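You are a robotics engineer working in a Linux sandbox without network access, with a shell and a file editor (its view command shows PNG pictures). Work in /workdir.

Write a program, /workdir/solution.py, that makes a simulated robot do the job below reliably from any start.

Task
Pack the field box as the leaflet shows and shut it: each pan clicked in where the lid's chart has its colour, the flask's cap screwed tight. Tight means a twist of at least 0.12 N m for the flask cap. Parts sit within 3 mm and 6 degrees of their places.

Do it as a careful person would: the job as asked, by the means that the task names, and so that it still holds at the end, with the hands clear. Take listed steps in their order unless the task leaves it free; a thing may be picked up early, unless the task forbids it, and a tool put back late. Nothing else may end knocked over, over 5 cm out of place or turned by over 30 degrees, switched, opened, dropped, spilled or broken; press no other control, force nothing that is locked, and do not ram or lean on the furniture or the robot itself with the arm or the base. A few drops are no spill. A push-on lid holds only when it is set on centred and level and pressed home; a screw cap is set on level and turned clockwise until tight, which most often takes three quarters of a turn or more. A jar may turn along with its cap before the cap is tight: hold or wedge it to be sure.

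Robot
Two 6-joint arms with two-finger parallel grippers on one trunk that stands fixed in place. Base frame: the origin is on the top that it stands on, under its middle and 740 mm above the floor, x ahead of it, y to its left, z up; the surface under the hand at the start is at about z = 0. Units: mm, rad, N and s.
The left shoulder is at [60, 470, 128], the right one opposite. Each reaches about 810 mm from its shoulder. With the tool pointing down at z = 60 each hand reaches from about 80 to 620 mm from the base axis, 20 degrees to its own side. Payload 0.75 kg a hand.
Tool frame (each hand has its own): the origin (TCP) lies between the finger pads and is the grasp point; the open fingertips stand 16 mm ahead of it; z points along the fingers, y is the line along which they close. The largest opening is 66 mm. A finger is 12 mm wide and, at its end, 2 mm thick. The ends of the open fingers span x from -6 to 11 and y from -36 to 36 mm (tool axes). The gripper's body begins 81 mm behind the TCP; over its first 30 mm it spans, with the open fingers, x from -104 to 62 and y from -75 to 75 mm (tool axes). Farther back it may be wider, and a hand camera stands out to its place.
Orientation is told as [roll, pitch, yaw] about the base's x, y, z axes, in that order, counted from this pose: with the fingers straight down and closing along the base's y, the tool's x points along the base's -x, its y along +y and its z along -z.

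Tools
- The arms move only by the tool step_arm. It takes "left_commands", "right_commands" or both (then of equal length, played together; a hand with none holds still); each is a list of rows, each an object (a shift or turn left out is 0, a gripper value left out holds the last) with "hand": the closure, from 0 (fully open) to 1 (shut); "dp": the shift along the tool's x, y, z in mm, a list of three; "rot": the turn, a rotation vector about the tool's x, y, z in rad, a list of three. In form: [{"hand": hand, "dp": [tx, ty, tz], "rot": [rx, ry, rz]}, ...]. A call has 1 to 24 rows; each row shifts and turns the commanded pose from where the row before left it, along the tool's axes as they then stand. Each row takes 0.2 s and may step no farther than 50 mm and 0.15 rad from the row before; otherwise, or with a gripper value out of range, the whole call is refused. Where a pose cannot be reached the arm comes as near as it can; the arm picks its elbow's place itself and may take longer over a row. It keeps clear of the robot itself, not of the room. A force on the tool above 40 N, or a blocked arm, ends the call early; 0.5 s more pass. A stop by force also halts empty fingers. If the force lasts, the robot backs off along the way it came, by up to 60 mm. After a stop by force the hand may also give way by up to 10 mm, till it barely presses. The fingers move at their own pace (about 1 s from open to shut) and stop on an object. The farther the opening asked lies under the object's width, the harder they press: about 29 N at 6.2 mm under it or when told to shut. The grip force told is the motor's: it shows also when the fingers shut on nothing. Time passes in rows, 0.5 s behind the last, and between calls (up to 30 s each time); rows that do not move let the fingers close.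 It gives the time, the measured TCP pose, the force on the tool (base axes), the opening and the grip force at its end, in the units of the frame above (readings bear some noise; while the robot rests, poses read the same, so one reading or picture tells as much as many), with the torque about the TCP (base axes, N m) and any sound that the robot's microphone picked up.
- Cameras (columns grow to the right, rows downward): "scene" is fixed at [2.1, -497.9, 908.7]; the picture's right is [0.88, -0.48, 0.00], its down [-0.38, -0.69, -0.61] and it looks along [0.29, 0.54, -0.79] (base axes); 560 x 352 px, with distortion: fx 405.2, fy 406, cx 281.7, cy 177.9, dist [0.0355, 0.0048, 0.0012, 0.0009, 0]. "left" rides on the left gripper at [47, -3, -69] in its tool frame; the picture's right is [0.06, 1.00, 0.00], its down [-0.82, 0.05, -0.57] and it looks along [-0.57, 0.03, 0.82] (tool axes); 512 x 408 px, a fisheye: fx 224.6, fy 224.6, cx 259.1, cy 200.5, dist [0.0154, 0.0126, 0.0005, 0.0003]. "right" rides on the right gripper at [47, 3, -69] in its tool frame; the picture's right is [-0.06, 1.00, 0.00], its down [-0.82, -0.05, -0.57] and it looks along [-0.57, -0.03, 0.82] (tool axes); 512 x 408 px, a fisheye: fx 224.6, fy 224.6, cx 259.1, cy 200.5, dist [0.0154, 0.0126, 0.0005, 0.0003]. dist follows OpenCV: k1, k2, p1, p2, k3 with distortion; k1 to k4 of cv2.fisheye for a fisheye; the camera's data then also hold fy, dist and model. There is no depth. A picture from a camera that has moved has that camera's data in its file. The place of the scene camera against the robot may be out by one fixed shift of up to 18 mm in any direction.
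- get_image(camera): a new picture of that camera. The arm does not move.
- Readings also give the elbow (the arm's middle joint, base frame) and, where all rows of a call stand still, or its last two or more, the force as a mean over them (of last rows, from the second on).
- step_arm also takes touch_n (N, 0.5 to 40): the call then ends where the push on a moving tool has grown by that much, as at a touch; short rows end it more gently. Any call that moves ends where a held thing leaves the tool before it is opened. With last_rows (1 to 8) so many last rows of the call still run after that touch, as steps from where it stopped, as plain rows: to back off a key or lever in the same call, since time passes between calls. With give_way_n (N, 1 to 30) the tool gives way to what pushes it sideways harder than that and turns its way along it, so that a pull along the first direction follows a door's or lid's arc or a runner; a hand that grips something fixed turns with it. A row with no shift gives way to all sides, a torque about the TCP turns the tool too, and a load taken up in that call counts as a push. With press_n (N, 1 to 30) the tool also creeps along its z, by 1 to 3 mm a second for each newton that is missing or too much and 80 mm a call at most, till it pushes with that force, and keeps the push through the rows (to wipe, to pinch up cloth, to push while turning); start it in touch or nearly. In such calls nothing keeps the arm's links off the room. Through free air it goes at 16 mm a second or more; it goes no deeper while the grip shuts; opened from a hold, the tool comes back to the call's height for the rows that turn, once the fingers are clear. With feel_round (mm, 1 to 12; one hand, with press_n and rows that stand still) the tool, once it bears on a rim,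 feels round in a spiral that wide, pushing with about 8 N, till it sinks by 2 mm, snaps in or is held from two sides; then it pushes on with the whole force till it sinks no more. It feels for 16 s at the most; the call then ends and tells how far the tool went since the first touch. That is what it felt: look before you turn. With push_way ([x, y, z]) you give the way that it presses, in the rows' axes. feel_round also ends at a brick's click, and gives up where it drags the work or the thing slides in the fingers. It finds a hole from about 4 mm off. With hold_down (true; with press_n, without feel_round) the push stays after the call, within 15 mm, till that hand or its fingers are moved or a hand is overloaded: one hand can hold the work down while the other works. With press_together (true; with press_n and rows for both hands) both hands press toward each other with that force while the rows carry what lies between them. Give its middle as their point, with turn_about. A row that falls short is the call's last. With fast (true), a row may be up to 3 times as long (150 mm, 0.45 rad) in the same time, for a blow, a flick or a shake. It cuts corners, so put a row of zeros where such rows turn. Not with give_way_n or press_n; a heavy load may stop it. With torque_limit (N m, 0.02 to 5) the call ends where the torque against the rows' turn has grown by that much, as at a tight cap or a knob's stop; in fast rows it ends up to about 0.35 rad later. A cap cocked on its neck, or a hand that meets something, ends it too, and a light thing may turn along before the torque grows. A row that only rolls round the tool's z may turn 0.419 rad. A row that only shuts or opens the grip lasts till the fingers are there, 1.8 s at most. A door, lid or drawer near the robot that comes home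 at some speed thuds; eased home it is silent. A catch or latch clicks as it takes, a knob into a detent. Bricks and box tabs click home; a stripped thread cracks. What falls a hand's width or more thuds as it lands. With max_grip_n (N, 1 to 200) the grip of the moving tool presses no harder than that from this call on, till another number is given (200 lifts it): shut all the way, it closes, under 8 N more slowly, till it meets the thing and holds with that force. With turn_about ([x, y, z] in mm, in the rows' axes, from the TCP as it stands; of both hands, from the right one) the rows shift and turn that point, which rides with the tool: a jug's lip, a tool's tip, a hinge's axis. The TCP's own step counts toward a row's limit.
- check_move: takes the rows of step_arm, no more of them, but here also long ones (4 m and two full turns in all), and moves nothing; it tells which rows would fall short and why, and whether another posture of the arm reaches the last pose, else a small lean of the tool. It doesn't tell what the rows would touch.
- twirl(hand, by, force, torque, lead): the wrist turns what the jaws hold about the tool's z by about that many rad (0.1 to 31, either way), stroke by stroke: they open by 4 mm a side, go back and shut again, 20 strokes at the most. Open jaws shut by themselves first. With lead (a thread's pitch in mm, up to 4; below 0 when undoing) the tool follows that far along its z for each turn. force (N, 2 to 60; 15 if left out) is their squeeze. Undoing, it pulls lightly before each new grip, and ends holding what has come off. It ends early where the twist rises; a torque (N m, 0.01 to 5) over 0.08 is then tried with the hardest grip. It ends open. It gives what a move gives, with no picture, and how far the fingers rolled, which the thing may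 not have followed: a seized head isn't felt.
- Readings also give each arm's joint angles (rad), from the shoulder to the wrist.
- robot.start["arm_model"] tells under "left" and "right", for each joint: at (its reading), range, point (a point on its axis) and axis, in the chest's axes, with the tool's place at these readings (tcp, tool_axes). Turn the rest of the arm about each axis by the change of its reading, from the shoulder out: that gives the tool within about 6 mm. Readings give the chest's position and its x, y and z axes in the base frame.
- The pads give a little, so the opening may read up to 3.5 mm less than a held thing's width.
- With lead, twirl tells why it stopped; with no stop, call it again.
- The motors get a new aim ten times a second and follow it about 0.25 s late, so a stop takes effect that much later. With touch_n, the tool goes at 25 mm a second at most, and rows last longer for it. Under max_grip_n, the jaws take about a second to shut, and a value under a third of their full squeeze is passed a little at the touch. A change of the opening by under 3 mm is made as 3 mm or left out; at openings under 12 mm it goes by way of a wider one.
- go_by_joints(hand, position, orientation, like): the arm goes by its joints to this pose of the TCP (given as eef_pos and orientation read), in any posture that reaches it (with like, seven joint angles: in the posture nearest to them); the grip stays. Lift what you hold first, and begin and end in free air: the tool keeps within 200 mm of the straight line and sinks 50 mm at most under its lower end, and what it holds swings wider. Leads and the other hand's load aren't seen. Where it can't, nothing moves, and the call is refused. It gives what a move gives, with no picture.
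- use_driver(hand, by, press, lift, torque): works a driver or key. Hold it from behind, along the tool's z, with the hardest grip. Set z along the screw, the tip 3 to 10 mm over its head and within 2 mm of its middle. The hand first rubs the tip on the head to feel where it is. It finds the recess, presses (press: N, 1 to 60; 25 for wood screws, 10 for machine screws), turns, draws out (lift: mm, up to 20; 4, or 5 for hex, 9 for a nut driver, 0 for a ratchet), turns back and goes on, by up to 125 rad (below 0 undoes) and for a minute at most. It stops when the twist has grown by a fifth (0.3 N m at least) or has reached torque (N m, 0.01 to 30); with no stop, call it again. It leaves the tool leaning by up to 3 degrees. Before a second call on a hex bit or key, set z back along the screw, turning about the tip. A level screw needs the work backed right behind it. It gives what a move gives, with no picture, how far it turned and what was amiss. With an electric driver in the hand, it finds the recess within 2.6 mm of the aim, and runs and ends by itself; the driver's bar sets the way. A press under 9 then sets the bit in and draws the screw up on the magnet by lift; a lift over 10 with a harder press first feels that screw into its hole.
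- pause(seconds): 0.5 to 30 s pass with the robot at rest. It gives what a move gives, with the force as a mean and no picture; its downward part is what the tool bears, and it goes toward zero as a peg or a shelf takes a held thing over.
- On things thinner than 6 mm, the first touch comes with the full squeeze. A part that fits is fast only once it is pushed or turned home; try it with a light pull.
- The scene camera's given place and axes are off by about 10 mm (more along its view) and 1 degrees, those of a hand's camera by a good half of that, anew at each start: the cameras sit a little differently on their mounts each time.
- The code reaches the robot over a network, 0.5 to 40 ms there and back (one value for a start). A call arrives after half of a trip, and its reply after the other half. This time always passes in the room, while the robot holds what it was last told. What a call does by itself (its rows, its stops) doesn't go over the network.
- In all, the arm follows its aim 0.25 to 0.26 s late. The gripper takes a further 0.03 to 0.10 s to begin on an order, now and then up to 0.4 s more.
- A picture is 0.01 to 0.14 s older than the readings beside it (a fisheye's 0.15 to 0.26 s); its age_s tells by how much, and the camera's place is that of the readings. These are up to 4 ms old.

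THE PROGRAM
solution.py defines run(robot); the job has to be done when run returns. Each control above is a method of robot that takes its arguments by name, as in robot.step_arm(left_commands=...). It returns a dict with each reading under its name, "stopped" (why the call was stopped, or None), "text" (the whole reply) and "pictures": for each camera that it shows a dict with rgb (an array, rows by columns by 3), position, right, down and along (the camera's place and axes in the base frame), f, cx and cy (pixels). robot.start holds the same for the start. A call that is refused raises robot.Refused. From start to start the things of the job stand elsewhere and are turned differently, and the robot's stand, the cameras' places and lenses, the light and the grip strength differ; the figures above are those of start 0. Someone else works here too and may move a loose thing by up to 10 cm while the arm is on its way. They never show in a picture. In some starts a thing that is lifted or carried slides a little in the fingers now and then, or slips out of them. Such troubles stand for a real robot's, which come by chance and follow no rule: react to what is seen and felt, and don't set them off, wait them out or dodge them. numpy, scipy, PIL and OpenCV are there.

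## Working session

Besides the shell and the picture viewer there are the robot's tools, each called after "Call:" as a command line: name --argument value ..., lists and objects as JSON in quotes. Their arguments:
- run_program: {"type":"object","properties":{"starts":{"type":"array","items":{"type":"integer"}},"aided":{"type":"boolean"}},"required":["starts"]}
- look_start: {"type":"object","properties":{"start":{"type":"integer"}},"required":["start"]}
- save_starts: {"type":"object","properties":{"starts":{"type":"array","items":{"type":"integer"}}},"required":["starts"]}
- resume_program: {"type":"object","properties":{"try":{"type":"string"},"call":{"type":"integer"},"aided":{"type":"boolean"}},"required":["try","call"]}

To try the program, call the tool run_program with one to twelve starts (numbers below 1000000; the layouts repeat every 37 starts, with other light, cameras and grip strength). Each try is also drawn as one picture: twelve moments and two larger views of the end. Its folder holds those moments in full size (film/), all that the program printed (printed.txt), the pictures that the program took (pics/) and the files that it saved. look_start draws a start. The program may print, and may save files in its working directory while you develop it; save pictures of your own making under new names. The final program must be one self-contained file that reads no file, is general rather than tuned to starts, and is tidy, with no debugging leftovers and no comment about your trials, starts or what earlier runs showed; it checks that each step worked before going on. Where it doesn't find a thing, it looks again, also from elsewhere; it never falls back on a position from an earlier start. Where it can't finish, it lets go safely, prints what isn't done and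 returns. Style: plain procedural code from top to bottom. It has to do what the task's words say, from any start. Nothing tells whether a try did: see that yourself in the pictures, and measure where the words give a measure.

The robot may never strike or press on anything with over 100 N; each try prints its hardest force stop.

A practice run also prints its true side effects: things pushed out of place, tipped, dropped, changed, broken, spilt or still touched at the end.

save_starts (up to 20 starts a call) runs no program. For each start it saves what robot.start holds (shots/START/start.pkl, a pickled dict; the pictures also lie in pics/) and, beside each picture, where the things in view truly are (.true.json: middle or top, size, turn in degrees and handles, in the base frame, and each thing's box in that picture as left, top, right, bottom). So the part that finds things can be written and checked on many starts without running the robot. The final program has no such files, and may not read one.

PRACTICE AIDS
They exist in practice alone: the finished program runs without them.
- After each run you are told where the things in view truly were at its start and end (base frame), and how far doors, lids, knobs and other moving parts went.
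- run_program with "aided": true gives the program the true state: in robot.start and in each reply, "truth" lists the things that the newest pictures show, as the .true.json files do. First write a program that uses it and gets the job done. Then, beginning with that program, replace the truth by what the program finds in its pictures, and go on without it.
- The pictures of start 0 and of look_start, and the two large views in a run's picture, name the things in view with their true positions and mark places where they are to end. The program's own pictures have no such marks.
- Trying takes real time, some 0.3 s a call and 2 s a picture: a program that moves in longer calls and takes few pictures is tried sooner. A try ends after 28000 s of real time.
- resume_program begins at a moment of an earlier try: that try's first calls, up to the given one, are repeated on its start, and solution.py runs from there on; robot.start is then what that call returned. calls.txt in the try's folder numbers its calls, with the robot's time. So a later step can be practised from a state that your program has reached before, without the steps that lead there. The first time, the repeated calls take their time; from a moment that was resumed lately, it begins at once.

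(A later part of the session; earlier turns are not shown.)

```bash
cd /workdir; wc -l src/*.py; cat src/a_math.py src/a_parts.py
```

```text
  297 src/a_math.py
  211 src/a_parts.py
  438 src/b_vision.py
  264 src/c_plan.py
  196 src/d_motion.py
  137 src/e_survey.py
  285 src/f_handle.py
  156 src/g_close.py
  105 src/h_job.py
 2089 total
"""Pack the field box as its leaflet shows and shut it.

Lengths are in mm and angles in rad. A pose is a 4x4 matrix. The box's frame has
its origin on the table under the box's middle, x to the right as seen from the
front and y toward the hinge. A part's frame has its origin under the part's
middle and x along its length.
"""
import contextlib
import functools
import itertools
import operator

import cv2
import numpy as np
from scipy.ndimage import gaussian_filter1d, map_coordinates
from scipy.optimize import linear_sum_assignment
from scipy.spatial.transform import Rotation

inv = np.linalg.inv
norm = np.linalg.norm
first = operator.itemgetter(0)
PI = np.pi
HANDS = ("left", "right")

# Everything that the program learns while it runs.
W = {}


class Trouble(Exception):
    """A step did not work."""


# ---------------------------------------------------------------- geometry

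def rot_x(a):
    c, s = np.cos(a), np.sin(a)
    return np.array([[1, 0, 0], [0, c, -s], [0, s, c]])


def rot_y(a):
    c, s = np.cos(a), np.sin(a)
    return np.array([[c, 0, s], [0, 1, 0], [-s, 0, c]])


def rot_z(a):
    c, s = np.cos(a), np.sin(a)
    return np.array([[c, -s, 0], [s, c, 0], [0, 0, 1]])


def pose(R=None, t=(0, 0, 0)):
    T = np.eye(4)
    if R is not None:
        T[:3, :3] = R
    T[:3, 3] = t
    return T


def flat(x, y, yaw, z=0.0):
    return pose(rot_z(yaw), (x, y, z))


def turn_of(R):
    return Rotation.from_matrix(R).as_rotvec()


def turned(v):
    return cv2.Rodrigues(np.asarray(v, float))[0]


def from_vector(x):
    return pose(turned(x[3:6]), x[:3])


def to_vector(T):
    return np.r_[T[:3, 3], turn_of(T[:3, :3])]


def apply(T, points):
    return np.asarray(points, float) @ T[:3, :3].T + T[:3, 3]


def shifted(T, d):
    return pose(T[:3, :3], T[:3, 3] + d)


def raised(T, dz):
    return shifted(T, np.array([0, 0, dz]))


def yaw_of(T):
    return np.arctan2(T[1, 0], T[0, 0])


def tilt_of(T):
    return np.arccos(np.clip(abs(T[2, 2]), 0, 1))


def wrap(a, period=2 * PI):
    return (a + period / 2) % period - period / 2


def unit(v):
    return v / (norm(v, axis=-1, keepdims=True) + 1e-12)


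def solve(residuals, x, prior, scale, rounds=4):
    """Robust Gauss-Newton fit. `prior` holds the spreads of x about zero.

    Returns x and its information matrix without the prior.
    """
    x = np.array(x, float)
    prior = np.asarray(prior, float)
    for _ in range(rounds):
        r = residuals(x)
        J = np.stack([(residuals(x + d) - r) / d.sum() for d in np.diag(prior * 1e-4)], 1)
        weight = 1 / (scale ** 2 + r ** 2)
        info = J.T @ (J * weight[:, None])
        x -= np.linalg.solve(info + np.diag(prior ** -2), J.T @ (r * weight) + x / prior ** 2)
    return x, info


# -------------------------------------------------------------- kinematics

SHOULDER = {"left": np.array([60, 470, 127.9]), "right": np.array([60, -470, 127.9])}
DOWN = np.diag([-1.0, 1, -1])
UPPER_ARM, CRANK = np.hypot(59.55, 300), np.arctan2(59.55, 300)
FOREARM, WRIST_TO_TCP, TCP_TO_TIP = 300.0, 199.7, 16.0
TIP = pose(t=(0, 0, TCP_TO_TIP))
JOINT_LOW = np.array([-2.9, -1.7, 0.36, -2.6, 0.25, -2.9])
JOINT_HIGH = np.array([2.9, 1.18, 3.0, 2.6, 2.1, 2.9])


def arm_points(shoulder, q):
    """The elbow, the wrist and the pose of the fingertips' middle."""
    R = rot_z(q[0]) @ rot_y(q[1])
    elbow = shoulder + R @ [59.55, 0, 300]
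    R = R @ rot_y(q[2])
    wrist = elbow + R[:, 2] * FOREARM
    R = R @ rot_z(q[3]) @ rot_y(q[4]) @ rot_z(q[5])
    return elbow, wrist, pose(R, wrist + R[:, 2] * (WRIST_TO_TCP + TCP_TO_TIP))


def forward(shoulder, q):
    return arm_points(shoulder, q)[2]


def backward(shoulder, T):
    """The joint angles, elbow up, that put the fingertips at T."""
    w = T[:3, 3] - (WRIST_TO_TCP + TCP_TO_TIP) * T[:3, 2] - shoulder
    swing = np.arctan2(w[1], w[0])
    cosine = (w @ w - UPPER_ARM ** 2 - FOREARM ** 2) / (2 * UPPER_ARM * FOREARM)
    bend = np.arccos(np.clip(cosine, -1, 1))
    lean = np.arctan2(np.hypot(w[0], w[1]), w[2]) - np.arctan2(
        FOREARM * np.sin(bend), UPPER_ARM + FOREARM * np.cos(bend))
    M = (rot_z(swing) @ rot_y(lean + bend)).T @ T[:3, :3]
    return np.array([swing, lean - CRANK, bend + CRANK, np.arctan2(M[1, 2], M[0, 2]),
                     np.arccos(np.clip(M[2, 2], -1, 1)), np.arctan2(M[2, 1], -M[2, 0])])


def read_pose(hand, reply):
    R = Rotation.from_euler("xyz", reply[hand + "_orientation"]).as_matrix() @ DOWN
    return pose(R, reply[hand + "_eef_pos"]) @ TIP


def read_joints(hand, reply):
    return backward(SHOULDER[hand], read_pose(hand, reply))


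# W["state"] holds what the pictures have taught: for each arm its true joint angles
# minus their readings and the shift of its shoulder, then the box's x, y and yaw.
ARM_SPREAD = [0.025, 0.02, 0.025, 0.05, 0.04, 0.05, 6, 6, 2]


def offsets(hand, state=None):
    return (W["state"] if state is None else state)[9 * HANDS.index(hand):][:6]


def shoulder_of(hand, state=None):
    return SHOULDER[hand] + (W["state"] if state is None else state)[9 * HANDS.index(hand) + 6:][:3]


def box_pose(state=None):
    return flat(*(W["state"] if state is None else state)[18:])


def pose_at(hand, q):
    return forward(shoulder_of(hand), q)


def joints_for(hand, T):
    return backward(shoulder_of(hand), T)


def joints(hand):
    return read_joints(hand, W["reply"]) + offsets(hand)


def tips(hand):
    return pose_at(hand, joints(hand))


# ----------------------------------------------------------------- cameras

def project(lens, points):
    """Pixels of points given in a fisheye camera's frame."""
    k = lens["dist"]
    x, y, z = points[..., 0], points[..., 1], points[..., 2]
    r = np.hypot(x, y) + 1e-9
    a = np.arctan2(r, z)
    s = a * a
    gain = a * (1 + s * (k[0] + s * (k[1] + s * (k[2] + s * k[3])))) / r
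    return np.stack([lens["cx"] + lens["f"] * gain * x, lens["cy"] + lens["fy"] * gain * y], -1)


def sample(image, pixels):
    """Bilinear samples of a float image at an array of pixels."""
    at = [pixels[..., 1], pixels[..., 0]]
    if image.ndim == 2:
        return map_coordinates(image, at, order=1, mode="nearest")
    return np.stack([sample(image[..., c], pixels) for c in range(image.shape[2])], -1)


def along(a, b, count):
    """Marks spread over a line. A mark is a point and the line's direction there."""
    a, b = np.array(a, float), np.array(b, float)
    points = a + (b - a) * ((np.arange(count) + 0.5) / count)[:, None]
    return np.c_[points, np.tile(unit(b - a), (count, 1))]


def outline(x0, x1, y0, y1, z, spacing, corner=2.0):
    """Marks on a level rectangle, anticlockwise."""
    marks = []
    corners = np.array([[x0, y0, z], [x1, y0, z], [x1, y1, z], [x0, y1, z]], float)
    for a, b in zip(corners, np.roll(corners, -1, 0)):
        inset = corner * unit(b - a)
        marks.append(along(a + inset, b - inset, max(2, int(norm(b - a) / spacing))))
    return np.vstack(marks)


def ring(x, y, z, radius, count):
    """Marks on a level circle, anticlockwise."""
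    a = np.arange(count) * 2 * PI / count
    return np.c_[x + radius * np.cos(a), y + radius * np.sin(a), 0 * a + z, -np.sin(a), np.cos(a), 0 * a]


def silhouette(points, eye, spacing=3.0):
    """Marks on the outline that a convex body shows to the eye, anticlockwise."""
    axis = unit(points.mean(0) - eye)
    right = unit(np.cross(axis, np.eye(3)[abs(axis).argmin()]))
    seen = (points - eye) @ np.c_[right, np.cross(axis, right), axis]
    hull = points[cv2.convexHull((seen[:, :2] / seen[:, 2:]).astype(np.float32),
                                 clockwise=True, returnPoints=False)[:, 0]]
    sides = np.roll(hull, -1, 0) - hull
    ends = np.cumsum(norm(sides, axis=1))
    way = np.arange(spacing / 2, ends[-1], spacing)
    k = np.searchsorted(ends, way)
    return np.c_[hull[k] + sides[k] - unit(sides[k]) * (ends[k] - way)[:, None], unit(sides[k])]


def moved(T, marks):
    return np.c_[apply(T, marks[:, :3]), marks[:, 3:] @ T[:3, :3].T]


def line_pixels(lens, marks):
    """Pixels of marks given in the camera's frame, and the normals to their right."""
    pixels = project(lens, marks[:, :3])
    d = unit(project(lens, marks[:, :3] + 0.3 * marks[:, 3:]) - pixels)
    return pixels, np.c_[-d[:, 1], d[:, 0]]


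def line_errors(lens, marks, found):
    pixels, normals = line_pixels(lens, marks)
    return ((found - pixels) * normals).sum(1)


def trace(lens, image, marks, reach, ridge=False):
    """Looks up to `reach` mm to either side of each mark for a bright ridge or a rising edge.

    Returns the pixels found and their contrast.
    """
    pixels, normals = line_pixels(lens, marks)
    scale = lens["f"] / norm(marks[:, :3], axis=1, keepdims=True)
    across, lengthwise = normals * scale, normals[:, ::-1] * [1, -1] * scale
    steps = np.arange(-reach - 4, reach + 4.01, 0.2)
    line = pixels[:, None] + steps[None, :, None] * across[:, None]
    profile = np.mean([sample(image, line + s * lengthwise[:, None]) for s in (-2, -1, 0, 1, 2)], 0)
    sigma = 5 * max(1.1 if ridge else 0.4, 1 / np.median(scale))
    if ridge:
        response = -gaussian_filter1d(profile - profile.mean(1, keepdims=True), sigma, order=2) * sigma ** 2
    else:
        response = gaussian_filter1d(profile, sigma, order=1) * sigma
    before, middle, after = response[:, :-2], response[:, 1:-1], response[:, 2:]
    peak = (middle >= before) & (middle > after) & (abs(steps[1:-1]) <= reach)
    k = np.where(peak, middle, -np.inf).argmax(1)
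    a, b, c = (r[np.arange(len(k)), k] for r in (before, middle, after))
    offset = steps[k + 1] + 0.1 * np.clip((a - c) / (a - 2 * b + c - 1e-9), -1, 1)
    return pixels + offset[:, None] * across, np.where(peak.any(1), b, 0)


# -------------------------------------------------------------- the things

def grid(x0, x1, y0, y1, z0=0, z1=0, spacing=1.0):
    """Points that fill a block."""
    axes = [np.linspace(a, b, int(np.ceil((b - a) / spacing)) + 1) for a, b in ((x0, x1), (y0, y1), (z0, z1))]
    return np.stack(np.meshgrid(*axes), -1).reshape(-1, 3)


def rounded_block(length, width, height, radius):
    ball = unit(grid(-1, 1, -1, 1, -1, 1, 0.7)) * radius
    corners = np.array(list(itertools.product((-1, 1), repeat=3))) * (np.array([length, width, height]) / 2 - radius)
    return (corners[:, None] + ball).reshape(-1, 3) + [0, 0, height / 2]


def rod(sections, z):
    """A round body along x, from (x, radius) sections."""
    return np.vstack([ring(0, 0, x, radius, 24)[:, [2, 0, 1]] + [0, 0, z] for x, radius in sections])


def blob(length, width, x=0.0, gap=2.0):
    """A pattern: points inside a rectangle, and points round it."""
    around = grid(-length / 2 - gap - 5, length / 2 + gap + 5, -width / 2 - gap - 5, width / 2 + gap + 5)
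    around = around[(abs(around[:, :2]) > [length / 2 + gap, width / 2 + gap]).any(1)]
    return grid(1 - length / 2, length / 2 - 1, 1 - width / 2, width / 2 - 1) + [x, 0, 0], around + [x, 0, 0]


def lines(marks):
    """Points all along the lines that marks stand for."""
    return np.vstack([marks[:, :3] + k * marks[:, 3:] for k in range(-4, 5)])


def sides(a, b, count):
    """Marks on a line and on its mirror image across the x axis."""
    mirror = np.array([1, -1, 1])
    return np.vstack([along(a, b, count), along(mirror * b, mirror * a, count)])


def tube_ring(x, width, height):
    """Marks round the tube, which lies with its cap a little up."""
    points = apply(pose(rot_y(-0.12), (0, 0, 6.2)), ring(0, 0, 0, 1, 24)[:, [2, 0, 1]] * [0, width, height] + [x, 0, 0])
    return np.c_[points, unit(np.roll(points, -1, 0) - np.roll(points, 1, 0))]


def rib_marks():
    """The middle lines of the ribs round the box's sockets."""
    marks = []
    edges = np.array([-112.8, -86.7, -59.7, -32.7, -5.7, 20.4])
    for near, far in ((22.6, 57.7), (-27.7, 7.4)):
        marks += [along((x, near + 3, 7), (x, far - 3, 7), 4) for x in edges]
        marks += [along((a + 3, y, 7), (b - 3, y, 7), 3) for a, b in zip(edges, edges[1:]) for y in (near, far)]
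    for socket in ((42.9, 69.2, -13.4, 65.6, 8.5), (84.1, 124.4, -28.5, 3.9, 8.5),
                   (62.9, 107.1, -65.3, -43.3, 8.3), (81.1, 127.9, 18.9, 65.7, 11)):
        marks.append(outline(*socket, 8, 3))
    return np.vstack(marks)


BACKWARD = np.array([1, 1, 1, -1, -1, -1])
RIBS = rib_marks()
WALL_FEET = outline(-130.3, 130.3, -70, 70, 5, 10, 4) * BACKWARD
WELL_RIMS = np.vstack([outline(-65, 65, -25, 25, 11, 6, 3)] + [along((x, -22, 11), (x, 22, 11), 8) for x in (-22, 22)])
WELL_WALLS = np.vstack([outline(x - 18.5, x + 18.5, -22.5, 22.5, 11, 6, 3) for x in (-44, 0, 44)])
WELL_ENDS = np.vstack([along((x + 20 * s, -21 * s, 11), (x + 20 * s, 21 * s, 11), 7) for x in (-44, 0, 44) for s in (1, -1)])
TUBE = [tube_ring(*size) for size in ((-28, 10.65, 2.4), (5.9, 8.8, 5.8), (13.8, 7.85, 5.9),
                                      (22.6, 6.6, 6.6), (22.6, 5.5, 5.5), (35.5, 5.5, 5.5))]
FLOOR, TRAY_FLOOR, LID_OPEN = 5.0, 4.0, np.radians(107.4)
TRAY_HALF = np.array([134, 124])
PAN_SOCKETS = [flat(-100.2 + 27 * i, y, PI / 2, FLOOR) for y in (40.15, -10.15) for i in range(5)]
CHART = np.array([[-88.4 + 44.2 * i, y, 27.1] for y in (-101.35, -48.75) for i in range(5)])
PATCHES = np.vstack([outline(x - 15.45, x + 15.45, y - 19.45, y + 19.45, z, 7) for x, y, z in CHART]) * BACKWARD
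LID_DEPTH, REST_HEIGHT, CLEAR_OF_RIBS = 31.0, 8.5, 10.0
# The cap's height on the flask when it is set on and when it is tight, and its thread.
CAP_ON, CAP_DOWN, PITCH = 22.5, 18.0, 3.0

# A colour is a hue in degrees with the ranges of its saturation and of its brightness against white.
BLACK, WHITE = (None, (0, 0.17), (0, 0.52)), (None, (0, 0.17), (0.7, 9))
PAINTS = {"lemon": (55, (0.3, 1), (0.7, 9)), "tangerine": (20, (0.45, 1), (0.88, 9)),
          "vermilion": (0, (0.46, 1), (0.6, 9)), "opera": (-30, (0.25, 1), (0.6, 9)),
          "mauve": (-89, (0.28, 1), (0.3, 9)), "azure": (-132, (0.35, 1), (0.4, 9)),
          "lagoon": (-177, (0.42, 1), (0.4, 9)), "leaf green": (116, (0.33, 1), (0.3, 9)),
          "earth brown": (19, (0.25, 1), (0.25, 0.88)), "black": BLACK}
TRAY_RIM = (-135, (0.15, 1), (0.15, 1.1))

# size: length, width, height.  turns: in how many ways round it is the same.
# colour, pattern, level: what it is searched by, and at what height.  trim: further colours and patterns.
# body: a convex body of that colour.  edges, ridges: lines on it.  These are fitted.
# repeats: shifts and turns by which these nearly meet themselves.
# badge: points of another colour, which tell it from its likes and the one end from the other.
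# grips: (axis along which the fingers close, place along x, opening, cost).
# askew: further grips, with the angle by which they turn the part as they close.
# hold: the height of the fingertips above its bottom.  squeeze: the grip force.
# seat: its place in the box.  entry: how far above its seat it meets the box.
PARTS = {name + " pan": dict(
    size=(32, 22, 13), turns=2, colour=colour, pattern=blob(29, 19), level=13,
    body=grid(-14.65, 14.65, -9.63, 9.63, 13, 13, 99), grips=[(0, 0, 32, 0), (1, 0, 22, 3)],
    hold=6.0, squeeze=200, seat=None, entry=3.0) for name, colour in PAINTS.items()}
PANS = list(PARTS)
PARTS.update({
    "flask": dict(
        size=(42, 42, 27), turns=4, colour=(-152, (0.25, 0.6), (0.2, 9)), pattern=blob(42, 42, gap=5), level=13,
        body=rounded_block(41.5, 41.5, 18, 2), edges=ring(0, 0, 27, 12.5, 24), grips=[(0, 0, 42, 0), (1, 0, 42, 0)],
        hold=7.5, squeeze=200, seat=flat(104.5, 42.3, 0, FLOOR), entry=6.5),
    "cap": dict(
        size=(36, 36, 11), turns=12, colour=BLACK, pattern=blob(30, 30, gap=6), level=8,
        body=np.vstack([ring(0, 0, z, 17.85, 48)[:, :3] for z in (0, 11)]), grips=[(0, 0, 36, 0)],
        hold=3.5, squeeze=200, seat=None, entry=5.0),
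    "sponge": dict(
        size=(36, 28, 22), turns=2, colour=(45, (0.3, 1), (0.3, 9)), pattern=blob(36, 28, gap=6), level=13,
        body=rounded_block(35.3, 27.3, 22.5, 3), grips=[(0, 0, 36, 0), (1, 0, 28, 0)],
        hold=9.0, squeeze=8, seat=flat(104.25, -12.3, 0, FLOOR), entry=5.0),
    "tube": dict(
        size=(72, 22, 16), turns=1, colour=(-147, (0.1, 0.5), (0.15, 0.65)), level=11,
        pattern=(grid(7, 12, -5, 5), np.vstack([grid(-26, 1, -7, 7), grid(17, 22, -5, 5)])),
        trim=[(WHITE, (grid(-25, 2, -6, 6), np.vstack([grid(7, 12, -5, 5), grid(26, 34, -3, 3)]))),
              (BLACK, (grid(26, 34, -3, 3), np.vstack([grid(-25, 2, -6, 6), grid(25, 35, 9, 14), grid(25, 35, -14, -9)])))],
        repeats=[(0.6, -5, 0.25), (0.6, 5, -0.25)], badge=(grid(25, 33, -2, 2, 14.5, 14.5), BLACK),
        grips=[(1, 0, 18, 0), (1, 12, 16, 1), (1, 29, 11, 4)],
        askew=[(1, 9, 17, 7 + 2 * skew ** 2, skew) for skew in (0.5, -0.5, 0.8, -0.8, 1, -1)],
        hold=2.5, squeeze=12, seat=flat(56.05, 26.6, PI / 2, FLOOR), entry=6.5),
    "brush": dict(
        size=(135, 11, 11), turns=1, colour=(1, (0.35, 1), (0.2, 9)), pattern=blob(104, 10, -15.5), level=14,
        body=rod([(-67.5, 3.3), (-65.5, 5.3), (33, 5.45), (35, 4)], 5.5),
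        edges=along((35, -2.5, 10.5), (35, 2.5, 10.5), 4), repeats=[(-32.5, 0, PI)],
        badge=(grid(38, 46, -2.5, 2.5, 8, 8), (47, (0.3, 1), (0.1, 9))),
        grips=[(1, 0, 11, 0), (1, -50, 11, 1), (1, 12, 11, 0.3)],
        hold=1.5, squeeze=200, seat=flat(-45.4, -52.4, 0, 10), entry=6.0),
    "eraser": dict(
        size=(40, 18, 16), turns=2, colour=(4, (0.18, 0.45), (0.4, 9)), pattern=blob(40, 18, gap=5), level=10,
        body=rounded_block(40, 18, 16, 1.5), grips=[(0, 0, 40, 0), (1, 0, 18, 0)],
        hold=7.0, squeeze=15, seat=flat(85, -54.3, 0, FLOOR), entry=5.0),
    "insert": dict(
        size=(162, 52, 11), turns=2, colour=None, pattern=(lines(WELL_RIMS), lines(WELL_WALLS)), level=11,
        ridges=sides((-63, 25, 11), (63, 25, 11), 14), edges=WELL_ENDS,
        repeats=[(44, 0, 0), (-44, 0, 0)], badge=(grid(-60, 60, -18, 18, 5, 5, 6), WHITE),
        grips=[(1, 0, 52, 0), (1, 22, 52, 0.5), (1, -22, 52, 0.5)],
        hold=3.0, squeeze=200, seat=flat(-46.2, 14.6, 0, FLOOR + 13), entry=14.0),
})


def solid(name, T, x0, x1, y0, y1, z0, z1):
    low, high = np.array([x0, y0, z0], float), np.array([x1, y1, z1], float)
    return name, T @ pose(t=(low + high) / 2), (high - low) / 2


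def part_solids(name, T, grown=0.0):
    x, y, z = np.array(PARTS[name]["size"]) / [2, 2, 1] + grown
    if name == "flask":
        return [solid(name, T, -x, x, -y, y, 0, z - 9), solid(name, T, -14, 14, -14, 14, 0, z)]
    return [solid(name, T, -x, x, -y, y, 0, z)]


def lid_pose(angle):
    """The lid's frame: on the hinge, with y and z as the box has them when it is shut."""
    return box_pose() @ pose(rot_x(-angle), (0, 74.5, 13))


def lid_solids():
    T = lid_pose(W["lid"])
    return [solid("lid", T, *block) for block in (
        (-133, 133, -147, 0, 28, 31), (-133, 133, -148, -144, 0, 31), (-133, 133, -4, -1, 0, 31),
        (-133, -130, -147, 0, 0, 31), (130, 133, -147, 0, 0, 31), (-20, 20, -155, -147, 2, 14))]


def place_of(name):
    """Where a part was last seen. Parts in the box are kept in the box's frame."""
    return box_pose() @ W["boxed"][name] if name in W["boxed"] else W["loose"].get(name)


def mark_missing(name, near):
    """Notes that a part is no longer where it was, and where to look for it first."""
    W["loose"].pop(name, None)
    W["boxed"].pop(name, None)
    W["hints"][name] = np.array(near[:2])


def same_way_round(name, T, like):
    """Of the poses in which a part looks the same, the one turned most like another."""
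    turns = PARTS[name]["turns"]
    return min((T @ flat(0, 0, 2 * PI * k / turns) for k in range(turns)),
               key=lambda X: abs(wrap(yaw_of(X) - yaw_of(like))))


def levelled(T):
    return flat(*T[:2, 3], yaw_of(T), T[2, 3])


def furniture():
    """The table and what stands round the work."""
    here, (x, y) = np.eye(4), TRAY_HALF
    solids = [solid("table", here, -500, 900, -900, 900, -50, 0), solid("pole", here, -60, 60, -60, 60, 0, 900)]
    for base in (flat(*shoulder_of(hand)[:2], k * PI / 4) for hand in HANDS for k in range(4)):
        solids += [solid("base", base, -102, 102, -42, 42, 0, 70), solid("base", base, -74, 74, -31, 31, 0, 190)]
    for T in W["trays"]:
        solids += [solid("tray", T, *block, 0, 12) for block in (
            (-x, x, -y, 7 - y), (-x, x, y - 7, y), (-x, 7 - x, -y, y), (x - 7, x, -y, y))]
    if W["trays"]:
        corners = apply(max(W["trays"], key=lambda T: T[1, 3]), grid(-x, x, -y, y, spacing=999))
        near, far = corners.min(0), corners.max(0)
        solids += [solid("leaflet", pose(rot_y(0.52), (far[0] + 16, near[1], 0)), 0, 300, -440, 115, -50, 320),
                   solid("wall", here, -500, 900, far[1] + 140, 900, 0, 900)]
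    if W["rests"] is not None:
        solids += [solid("rests", W["rests"], k - 5, k + 5, -13, 13, -REST_HEIGHT, 5) for k in (-30, 30)]
    return solids


def support(point):
    """The height of the table, tray or box at a point."""
    if W["lid"] is not None and (abs(apply(inv(box_pose()), point)[:2]) < [130, 70]).all():
        return FLOOR
    return TRAY_FLOOR * any((abs(apply(inv(T), point)[:2]) < TRAY_HALF).all() for T in W["trays"])
```

```bash
cd /workdir; cat src/c_plan.py
```

```text
# ---------------------------------------------------------------- planning

OPEN_WIDTH, PAD_MIDDLE, REACH, RELAY_COST = 66.0, 3.5, 599.0, 7.0
EXITS = np.vstack([[0, 0, 35], ring(0, 0, 30, 30, 8)[:, :3], ring(0, 0, 20, 55, 8)[:, :3]])


def shell(x0, x1, y0, y1, z0, z1, spacing=14):
    points = grid(x0, x1, y0, y1, z0, z1, spacing)
    return points[(np.isclose(points, [x0, y0, z0]) | np.isclose(points, [x1, y1, z1])).any(1)]


HAND_BODY = np.vstack([shell(-20, 20, -76, 76, -113, -88), grid(-20, 20, -76, 76, -88, -88, 8), shell(38, 62, -16, 16, -108, -80),
                       shell(-116, -58, -21, 21, -155, -108), shell(-58, 25, -30, 30, -150, -113, 20),
                       shell(-35, 35, -35, 35, -240, -150, 24)])
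FINGER_SPAN = grid(-35, 35, -63, 63, -53, -53, 18)


@functools.lru_cache(maxsize=64)
def hand_points(opening):
    """Points on the fingers and the gripper's body, in the frame of the fingertips."""
    points = [HAND_BODY]
    for h in (0, 3, 7, 12, 18, 25, 33, 42, 52, 63, 75):
        k = min(h, 63)
        rim = grid(-1 - 0.4 * k, 9.5 + 0.35 * k, opening / 2 + 0.09 * k, opening / 2 + 2 + 0.43 * k, -h, -h, 5 + h / 4)
        points += [rim, rim * [1, -1, 1]]
    return np.vstack(points)


def obstacles(skip=()):
    """All that an arm has to keep clear of, but for the things named."""
    solids, box = furniture(), box_pose()
    if W["lid"] is not None:
        solids += [(name, T, half + 3) for name, T, half in lid_solids()]
        solids += [solid("floor", box, -133, 133, -73, 73, 0, 7)]
        solids += [solid("box", box, *block) for block in (
            (-133, 133, -73, -70, 0, 13), (-133, 133, 70, 78, 0, 15), (-133, -130, -73, 73, 0, 13),
            (130, 133, -73, 73, 0, 13), (25, 31, 11.5, 17.5, 0, 31), (-123.5, -117.5, 11.5, 17.5, 0, 31),
            (25, 28, -61, -44, 0, 17), (-119, -116, -61, -44, 0, 17),
            (-20.5, -14.5, -61.5, -43.5, 0, 16), (-76.5, -70.5, -61.5, -43.5, 0, 16))]
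    for name in [*W["loose"], *W["boxed"]]:
        solids += part_solids(name, place_of(name))
    return [s for s in solids if s[0] not in skip]


def distances(cloud, solids):
    """How near each point is to a solid, up to 40 mm."""
    least = np.full(len(cloud), 40.0)
    low, high = cloud.min(0), cloud.max(0)
    for _, T, half in solids:
        extent = abs(T[:3, :3]) @ half + 40
        if (T[:3, 3] + extent > low).all() and (T[:3, 3] - extent < high).all():
            outside = abs((cloud - T[:3, 3]) @ T[:3, :3]) - half
            least = np.minimum(least, norm(np.maximum(outside, 0), axis=1) + np.minimum(outside.max(1), 0))
    return least


def room_at_base(hand, T):
    """How far the hand is outside the zone that the robot keeps clear round the arm's own base."""
    fingers, wrist = apply(T, FINGER_SPAN), apply(T, [0, 0, -150])
    out = [norm((points - shoulder_of(hand))[..., :2], axis=-1) for points in (fingers, wrist)]
    return min((out[0] - 103 + 0.3 * np.maximum(0, fingers[:, 2] - 70)).min(), out[1] - 150)


def clearances(hand, angles, points, solids):
    """For each set of joint angles, how near the points on the hand and the forearm come to a solid."""
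    rooms = []
    for q in angles:
        elbow, wrist, T = arm_points(shoulder_of(hand), q)
        cloud = np.vstack([apply(T, points), np.linspace(elbow, wrist, 12) - [0, 0, 28]])
        low = cloud[:, 2] < T[2, 3] + 45
        rooms.append(min(room_at_base(hand, T),
                         *(distances(half, solids).min() for half in (cloud[low], cloud[~low]) if len(half))))
    return np.array(rooms)


def stretch(hand, T):
    return norm(apply(T, [0, 0, -WRIST_TO_TCP - TCP_TO_TIP]) - shoulder_of(hand))


def within_limits(hand, q):
    return np.clip(q, JOINT_LOW + offsets(hand), JOINT_HIGH + offsets(hand))


def within_reach(hand, T):
    q = joints_for(hand, T)
    return stretch(hand, T) < REACH and (q == within_limits(hand, q)).all()


def part_points(name):
    x, y, z = np.array(PARTS[name]["size"]) / [2, 2, 1]
    return shell(-x, x, -y, y, 0, z, 11)


def rise_of(name):
    """How far the hand goes straight up from a part's place before it may go sideways."""
    part = PARTS[name]
    return max(part["entry"] + 8, part["size"][2] - part["hold"] + 5)


def way_out(hand, start, points, solids, room=6):
    """How awkward it is to get from a tight pose to a roomy one, and that pose."""
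    best = (np.inf, None)
    for shift in EXITS:
        way = [shifted(start, share * shift) for share in (0.3, 0.65, 1)]
        if within_reach(hand, way[-1]):
            rooms = clearances(hand, [joints_for(hand, P) for P in way], points, solids)
            lack = max(0, *([min(room, 6), 10, 18] - rooms))
            if rooms.min() > min(0, room):
                best = min(best, (lack ** 2 / 30 + norm(shift[:2]) / 200, way[-1]), key=first)
            if lack == 0:
                break
    return best


def way_in(hand, name, T, G, opening, solids):
    """How awkward it is to come down to a part at T with the grip G, and the roomy pose to come from."""
    poses = [raised(T @ G, share * rise_of(name)) for share in (0.05, 0.5, 1)]
    if not all(within_reach(hand, P) for P in poses):
        return np.inf, None
    points = hand_points(opening)
    room = clearances(hand, [joints_for(hand, P) for P in poses], points, solids).min()
    if room < -2.5:
        return np.inf, None
    cost, gate = way_out(hand, poses[-1], np.vstack([points, apply(inv(G), part_points(name))]), solids, room)
    cost += max(0, 6 - room) ** 2 / 8 + 6 * max(0, 0.5 - room)
    return cost + (max(0, stretch(hand, poses[0]) - 560) / 22) ** 2, gate


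@functools.lru_cache(maxsize=None)
def grips_of(name):
    """The ways to hold a part, the plainest first.

    G is the pose of the fingertips in the part's frame and `across` the part's width between them.
    They come down at `start` to a width of `span`; where that is askew, the part turns as they close.
    """
    part, grips = PARTS[name], []
    for (axis, place, across, cost, skew), lean, roll, lift in itertools.product(
            [(*grip, 0) for grip in part["grips"]] + part.get("askew", []),
            np.radians([0, 10, -10, 20, -20, 30, -30, 37, -37]), np.radians([0, 15, -15]), (0, 3)):
        if roll and (across > 20 or abs(lean) > 0.4) or (roll or lift) and (skew or name == "brush"):
            continue
        height = part["hold"] + lift + 4 * abs(np.sin(lean)) + abs(np.sin(roll)) * (across / 2 - 2)
        cost += (lean / 0.25) ** 2 + (roll / 0.15) ** 2 + lift * (2 if name == "tube" else 1)
        span = min(OPEN_WIDTH - 9, round(across / np.cos(skew) + 20 * abs(np.tan(skew))))
        for yaw in np.arange(0, 2 * PI, PI / 6 if name == "cap" else PI) + (1 - axis) * PI / 2:
            G, start = (pose(rot_z(yaw + more) @ DOWN @ rot_x(roll) @ rot_y(lean), (place, 0, height))
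                        @ pose(t=(-PAD_MIDDLE, 0, 0)) for more in (0, skew))
            grips.append({"cost": cost, "G": G, "across": across, "start": start, "span": span})
    return sorted(grips, key=lambda grip: grip["cost"])


def seats_of(name):
    """The poses in the box's frame in which a part is rightly packed."""
    turns = PARTS[name]["turns"]
    return [W["seats"][name] @ flat(0, 0, 2 * PI * k / turns) for k in range(turns)]


def round_part(name):
    """The obstacles to taking or putting a part: all but itself and what it lies on."""
    under = {"brush": ["rests"], "cap": ["flask"] if "flask" in W["boxed"] else []}
    return obstacles([name, "table", "floor"] + under.get(name, []))


def wrist_cost(hand, a, b):
    return 0.15 * abs(joints_for(hand, a)[5] - joints_for(hand, b)[5])


def best_seat(hand, name, G, across, start, solids):
    """The cost and the seat of the best way to pack a part that is held with the grip G."""
    return min(((way_in(hand, name, box_pose() @ seat, G, across + 5, solids)[0]
                 + wrist_cost(hand, start, box_pose() @ seat @ G), seat) for seat in seats_of(name)), key=first)


def free_spots(name):
    """Poses in which a part can be laid down in the open, those between the arms first."""
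    solids, points = obstacles((name, "table")), part_points(name)
    spots = sorted(grid(90, 450, -390, 390, spacing=30),
                   key=lambda p: max(norm(p[:2] - SHOULDER[hand][:2]) for hand in HANDS) + max(0, 160 - p[0]))
    for spot in spots:
        for yaw in np.arange(0, 2 * PI / min(2, PARTS[name]["turns"]), PI / 4):
            T = flat(*spot[:2], yaw, support(spot))
            if distances(apply(T, points), solids).min() > 14:
                yield T


def plan_move(name):
    """The hand to take a part with, the number of its grip, and the spot to lay it down on for a better grip.

    The spot is None if the part can go straight to its seat.
    """
    def at_spot(cost, hand, index):
        return cost + way_in(hand, name, spot, grips[index]["G"], grips[index]["across"] + 9, solids)[0], hand, index

    T, solids, grips = place_of(name), round_part(name), grips_of(name)
    takes, puts, best = [], [], (np.inf,)
    for hand, (index, grip) in itertools.product(HANDS, enumerate(grips)):
        if grip["cost"] < best[0]:
            take = way_in(hand, name, T, grip["start"], grip["span"] + 9, solids)[0] + W["failed"].get((name, hand, index), 0)
            put = best_seat(hand, name, grip["G"], grip["across"], T @ grip["G"], solids)[0] if grip["cost"] < 7 else np.inf
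            takes.append((grip["cost"] + take, hand, index))
            puts.append((grip["cost"] + put, hand, index))
            best = min(best, (grip["cost"] + take + put, hand, index, None), key=first)
    takes, puts = (sorted(way for way in ways if way[0] < np.inf)[:6] for ways in (takes, puts))
    direct = best  #dev
    for spot in itertools.islice(free_spots(name), 160 if takes and puts else 0):
        if best[0] < takes[0][0] + puts[0][0] + RELAY_COST + 1.5:
            break
        lay, lift = (min(at_spot(*way) for way in ways) for ways in (takes, puts))
        best = min(best, (lay[0] + lift[0] + RELAY_COST, *lay[1:], spot), key=first)
    note("plan", name, best[0], direct[0], best[1:3], to_vector(grips[best[2]]["start"]) if best[0] < np.inf else None, best[-1] if best[-1] is None or best[0] == np.inf else best[-1][:3, 3])  #dev
    if best[0] == np.inf:
        raise Trouble("no arm can take the %s to its place" % name)
    return best[1:]


def between(hand, a, b, stride):
    """Joint angles evenly spaced from a to b, with the hand's places about `stride` apart."""
    way = max(norm(pose_at(hand, a)[:3, 3] - pose_at(hand, b)[:3, 3]), abs(b - a)[[0, 3, 4, 5]].max() * 320,
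              abs(b - a)[[1, 2]].max() * 150)
    return list(np.linspace(a, b, int(way / stride) + 2)[1:])


def at_height(hand, q, height):
    """The joint angles with the fingertips raised to a height, drawn in if that is out of reach."""
    T = pose_at(hand, q)
    T = raised(T, max(0, height - T[2, 3]))
    inward = unit((shoulder_of(hand) - T[:3, 3]) * [1, 1, 0])
    while stretch(hand, T) > REACH - 4:
        T = shifted(T, 3 * inward)
    raised_angles = joints_for(hand, T)
    raised_angles[5] = q[5] + wrap(raised_angles[5] - q[5])
    return within_limits(hand, raised_angles)


def find_path(hand, start, goal, points, solids):
    """Joint angles that lead from start to goal clear of the solids, as low as they can, or None."""
    def room_on(stops):
        path = [q for a, b in zip(stops, stops[1:]) for q in between(hand, a, b, 20)]
        places = np.array([pose_at(hand, q)[:3, 3] for q in path])
        wanted = np.minimum(20, np.min([room + 0.08 * norm(places - pose_at(hand, q)[:3, 3], axis=1) - 1.5
                                        for q, room in zip((start, goal), ends)], 0))
        return (clearances(hand, path, points, solids) - wanted).min()

    ends = np.minimum(20, clearances(hand, [start, goal], points, solids))
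    routes = [[start, goal]]
    for height in (55, 80, 120, 165, 200, 240):
        a, b = at_height(hand, start, height), at_height(hand, goal, height)
        routes += [[start, a, b, goal], [start, a, np.r_[b[:5], a[5]], b, goal], [start, a, np.r_[a[:5], b[5]], b, goal]]
    generator = np.random.default_rng(0)
    for _ in range(60):
        a, b = (at_height(hand, q, generator.uniform(100, 260)) for q in (start, goal))
        a, b = (within_limits(hand, q + generator.normal(size=6) * [0.1, 0.1, 0.1, 0, 0.1, 0.4]) for q in (a, b))
        routes.append([start, a, b, goal])
    best = (-np.inf, None)
    for stops in routes:
        best = max(best, (room_on(stops), stops), key=first)
        if best[0] >= 0:
            break
    note("path", [r is best[1] for r in routes].index(True), best[0], ends)  #dev
    if best[0] < -12:
        return None
    return [q for a, b in zip(best[1], best[1][1:]) if abs(a - b).max() > 1e-3 for q in between(hand, a, b, 40) + [b]]
```

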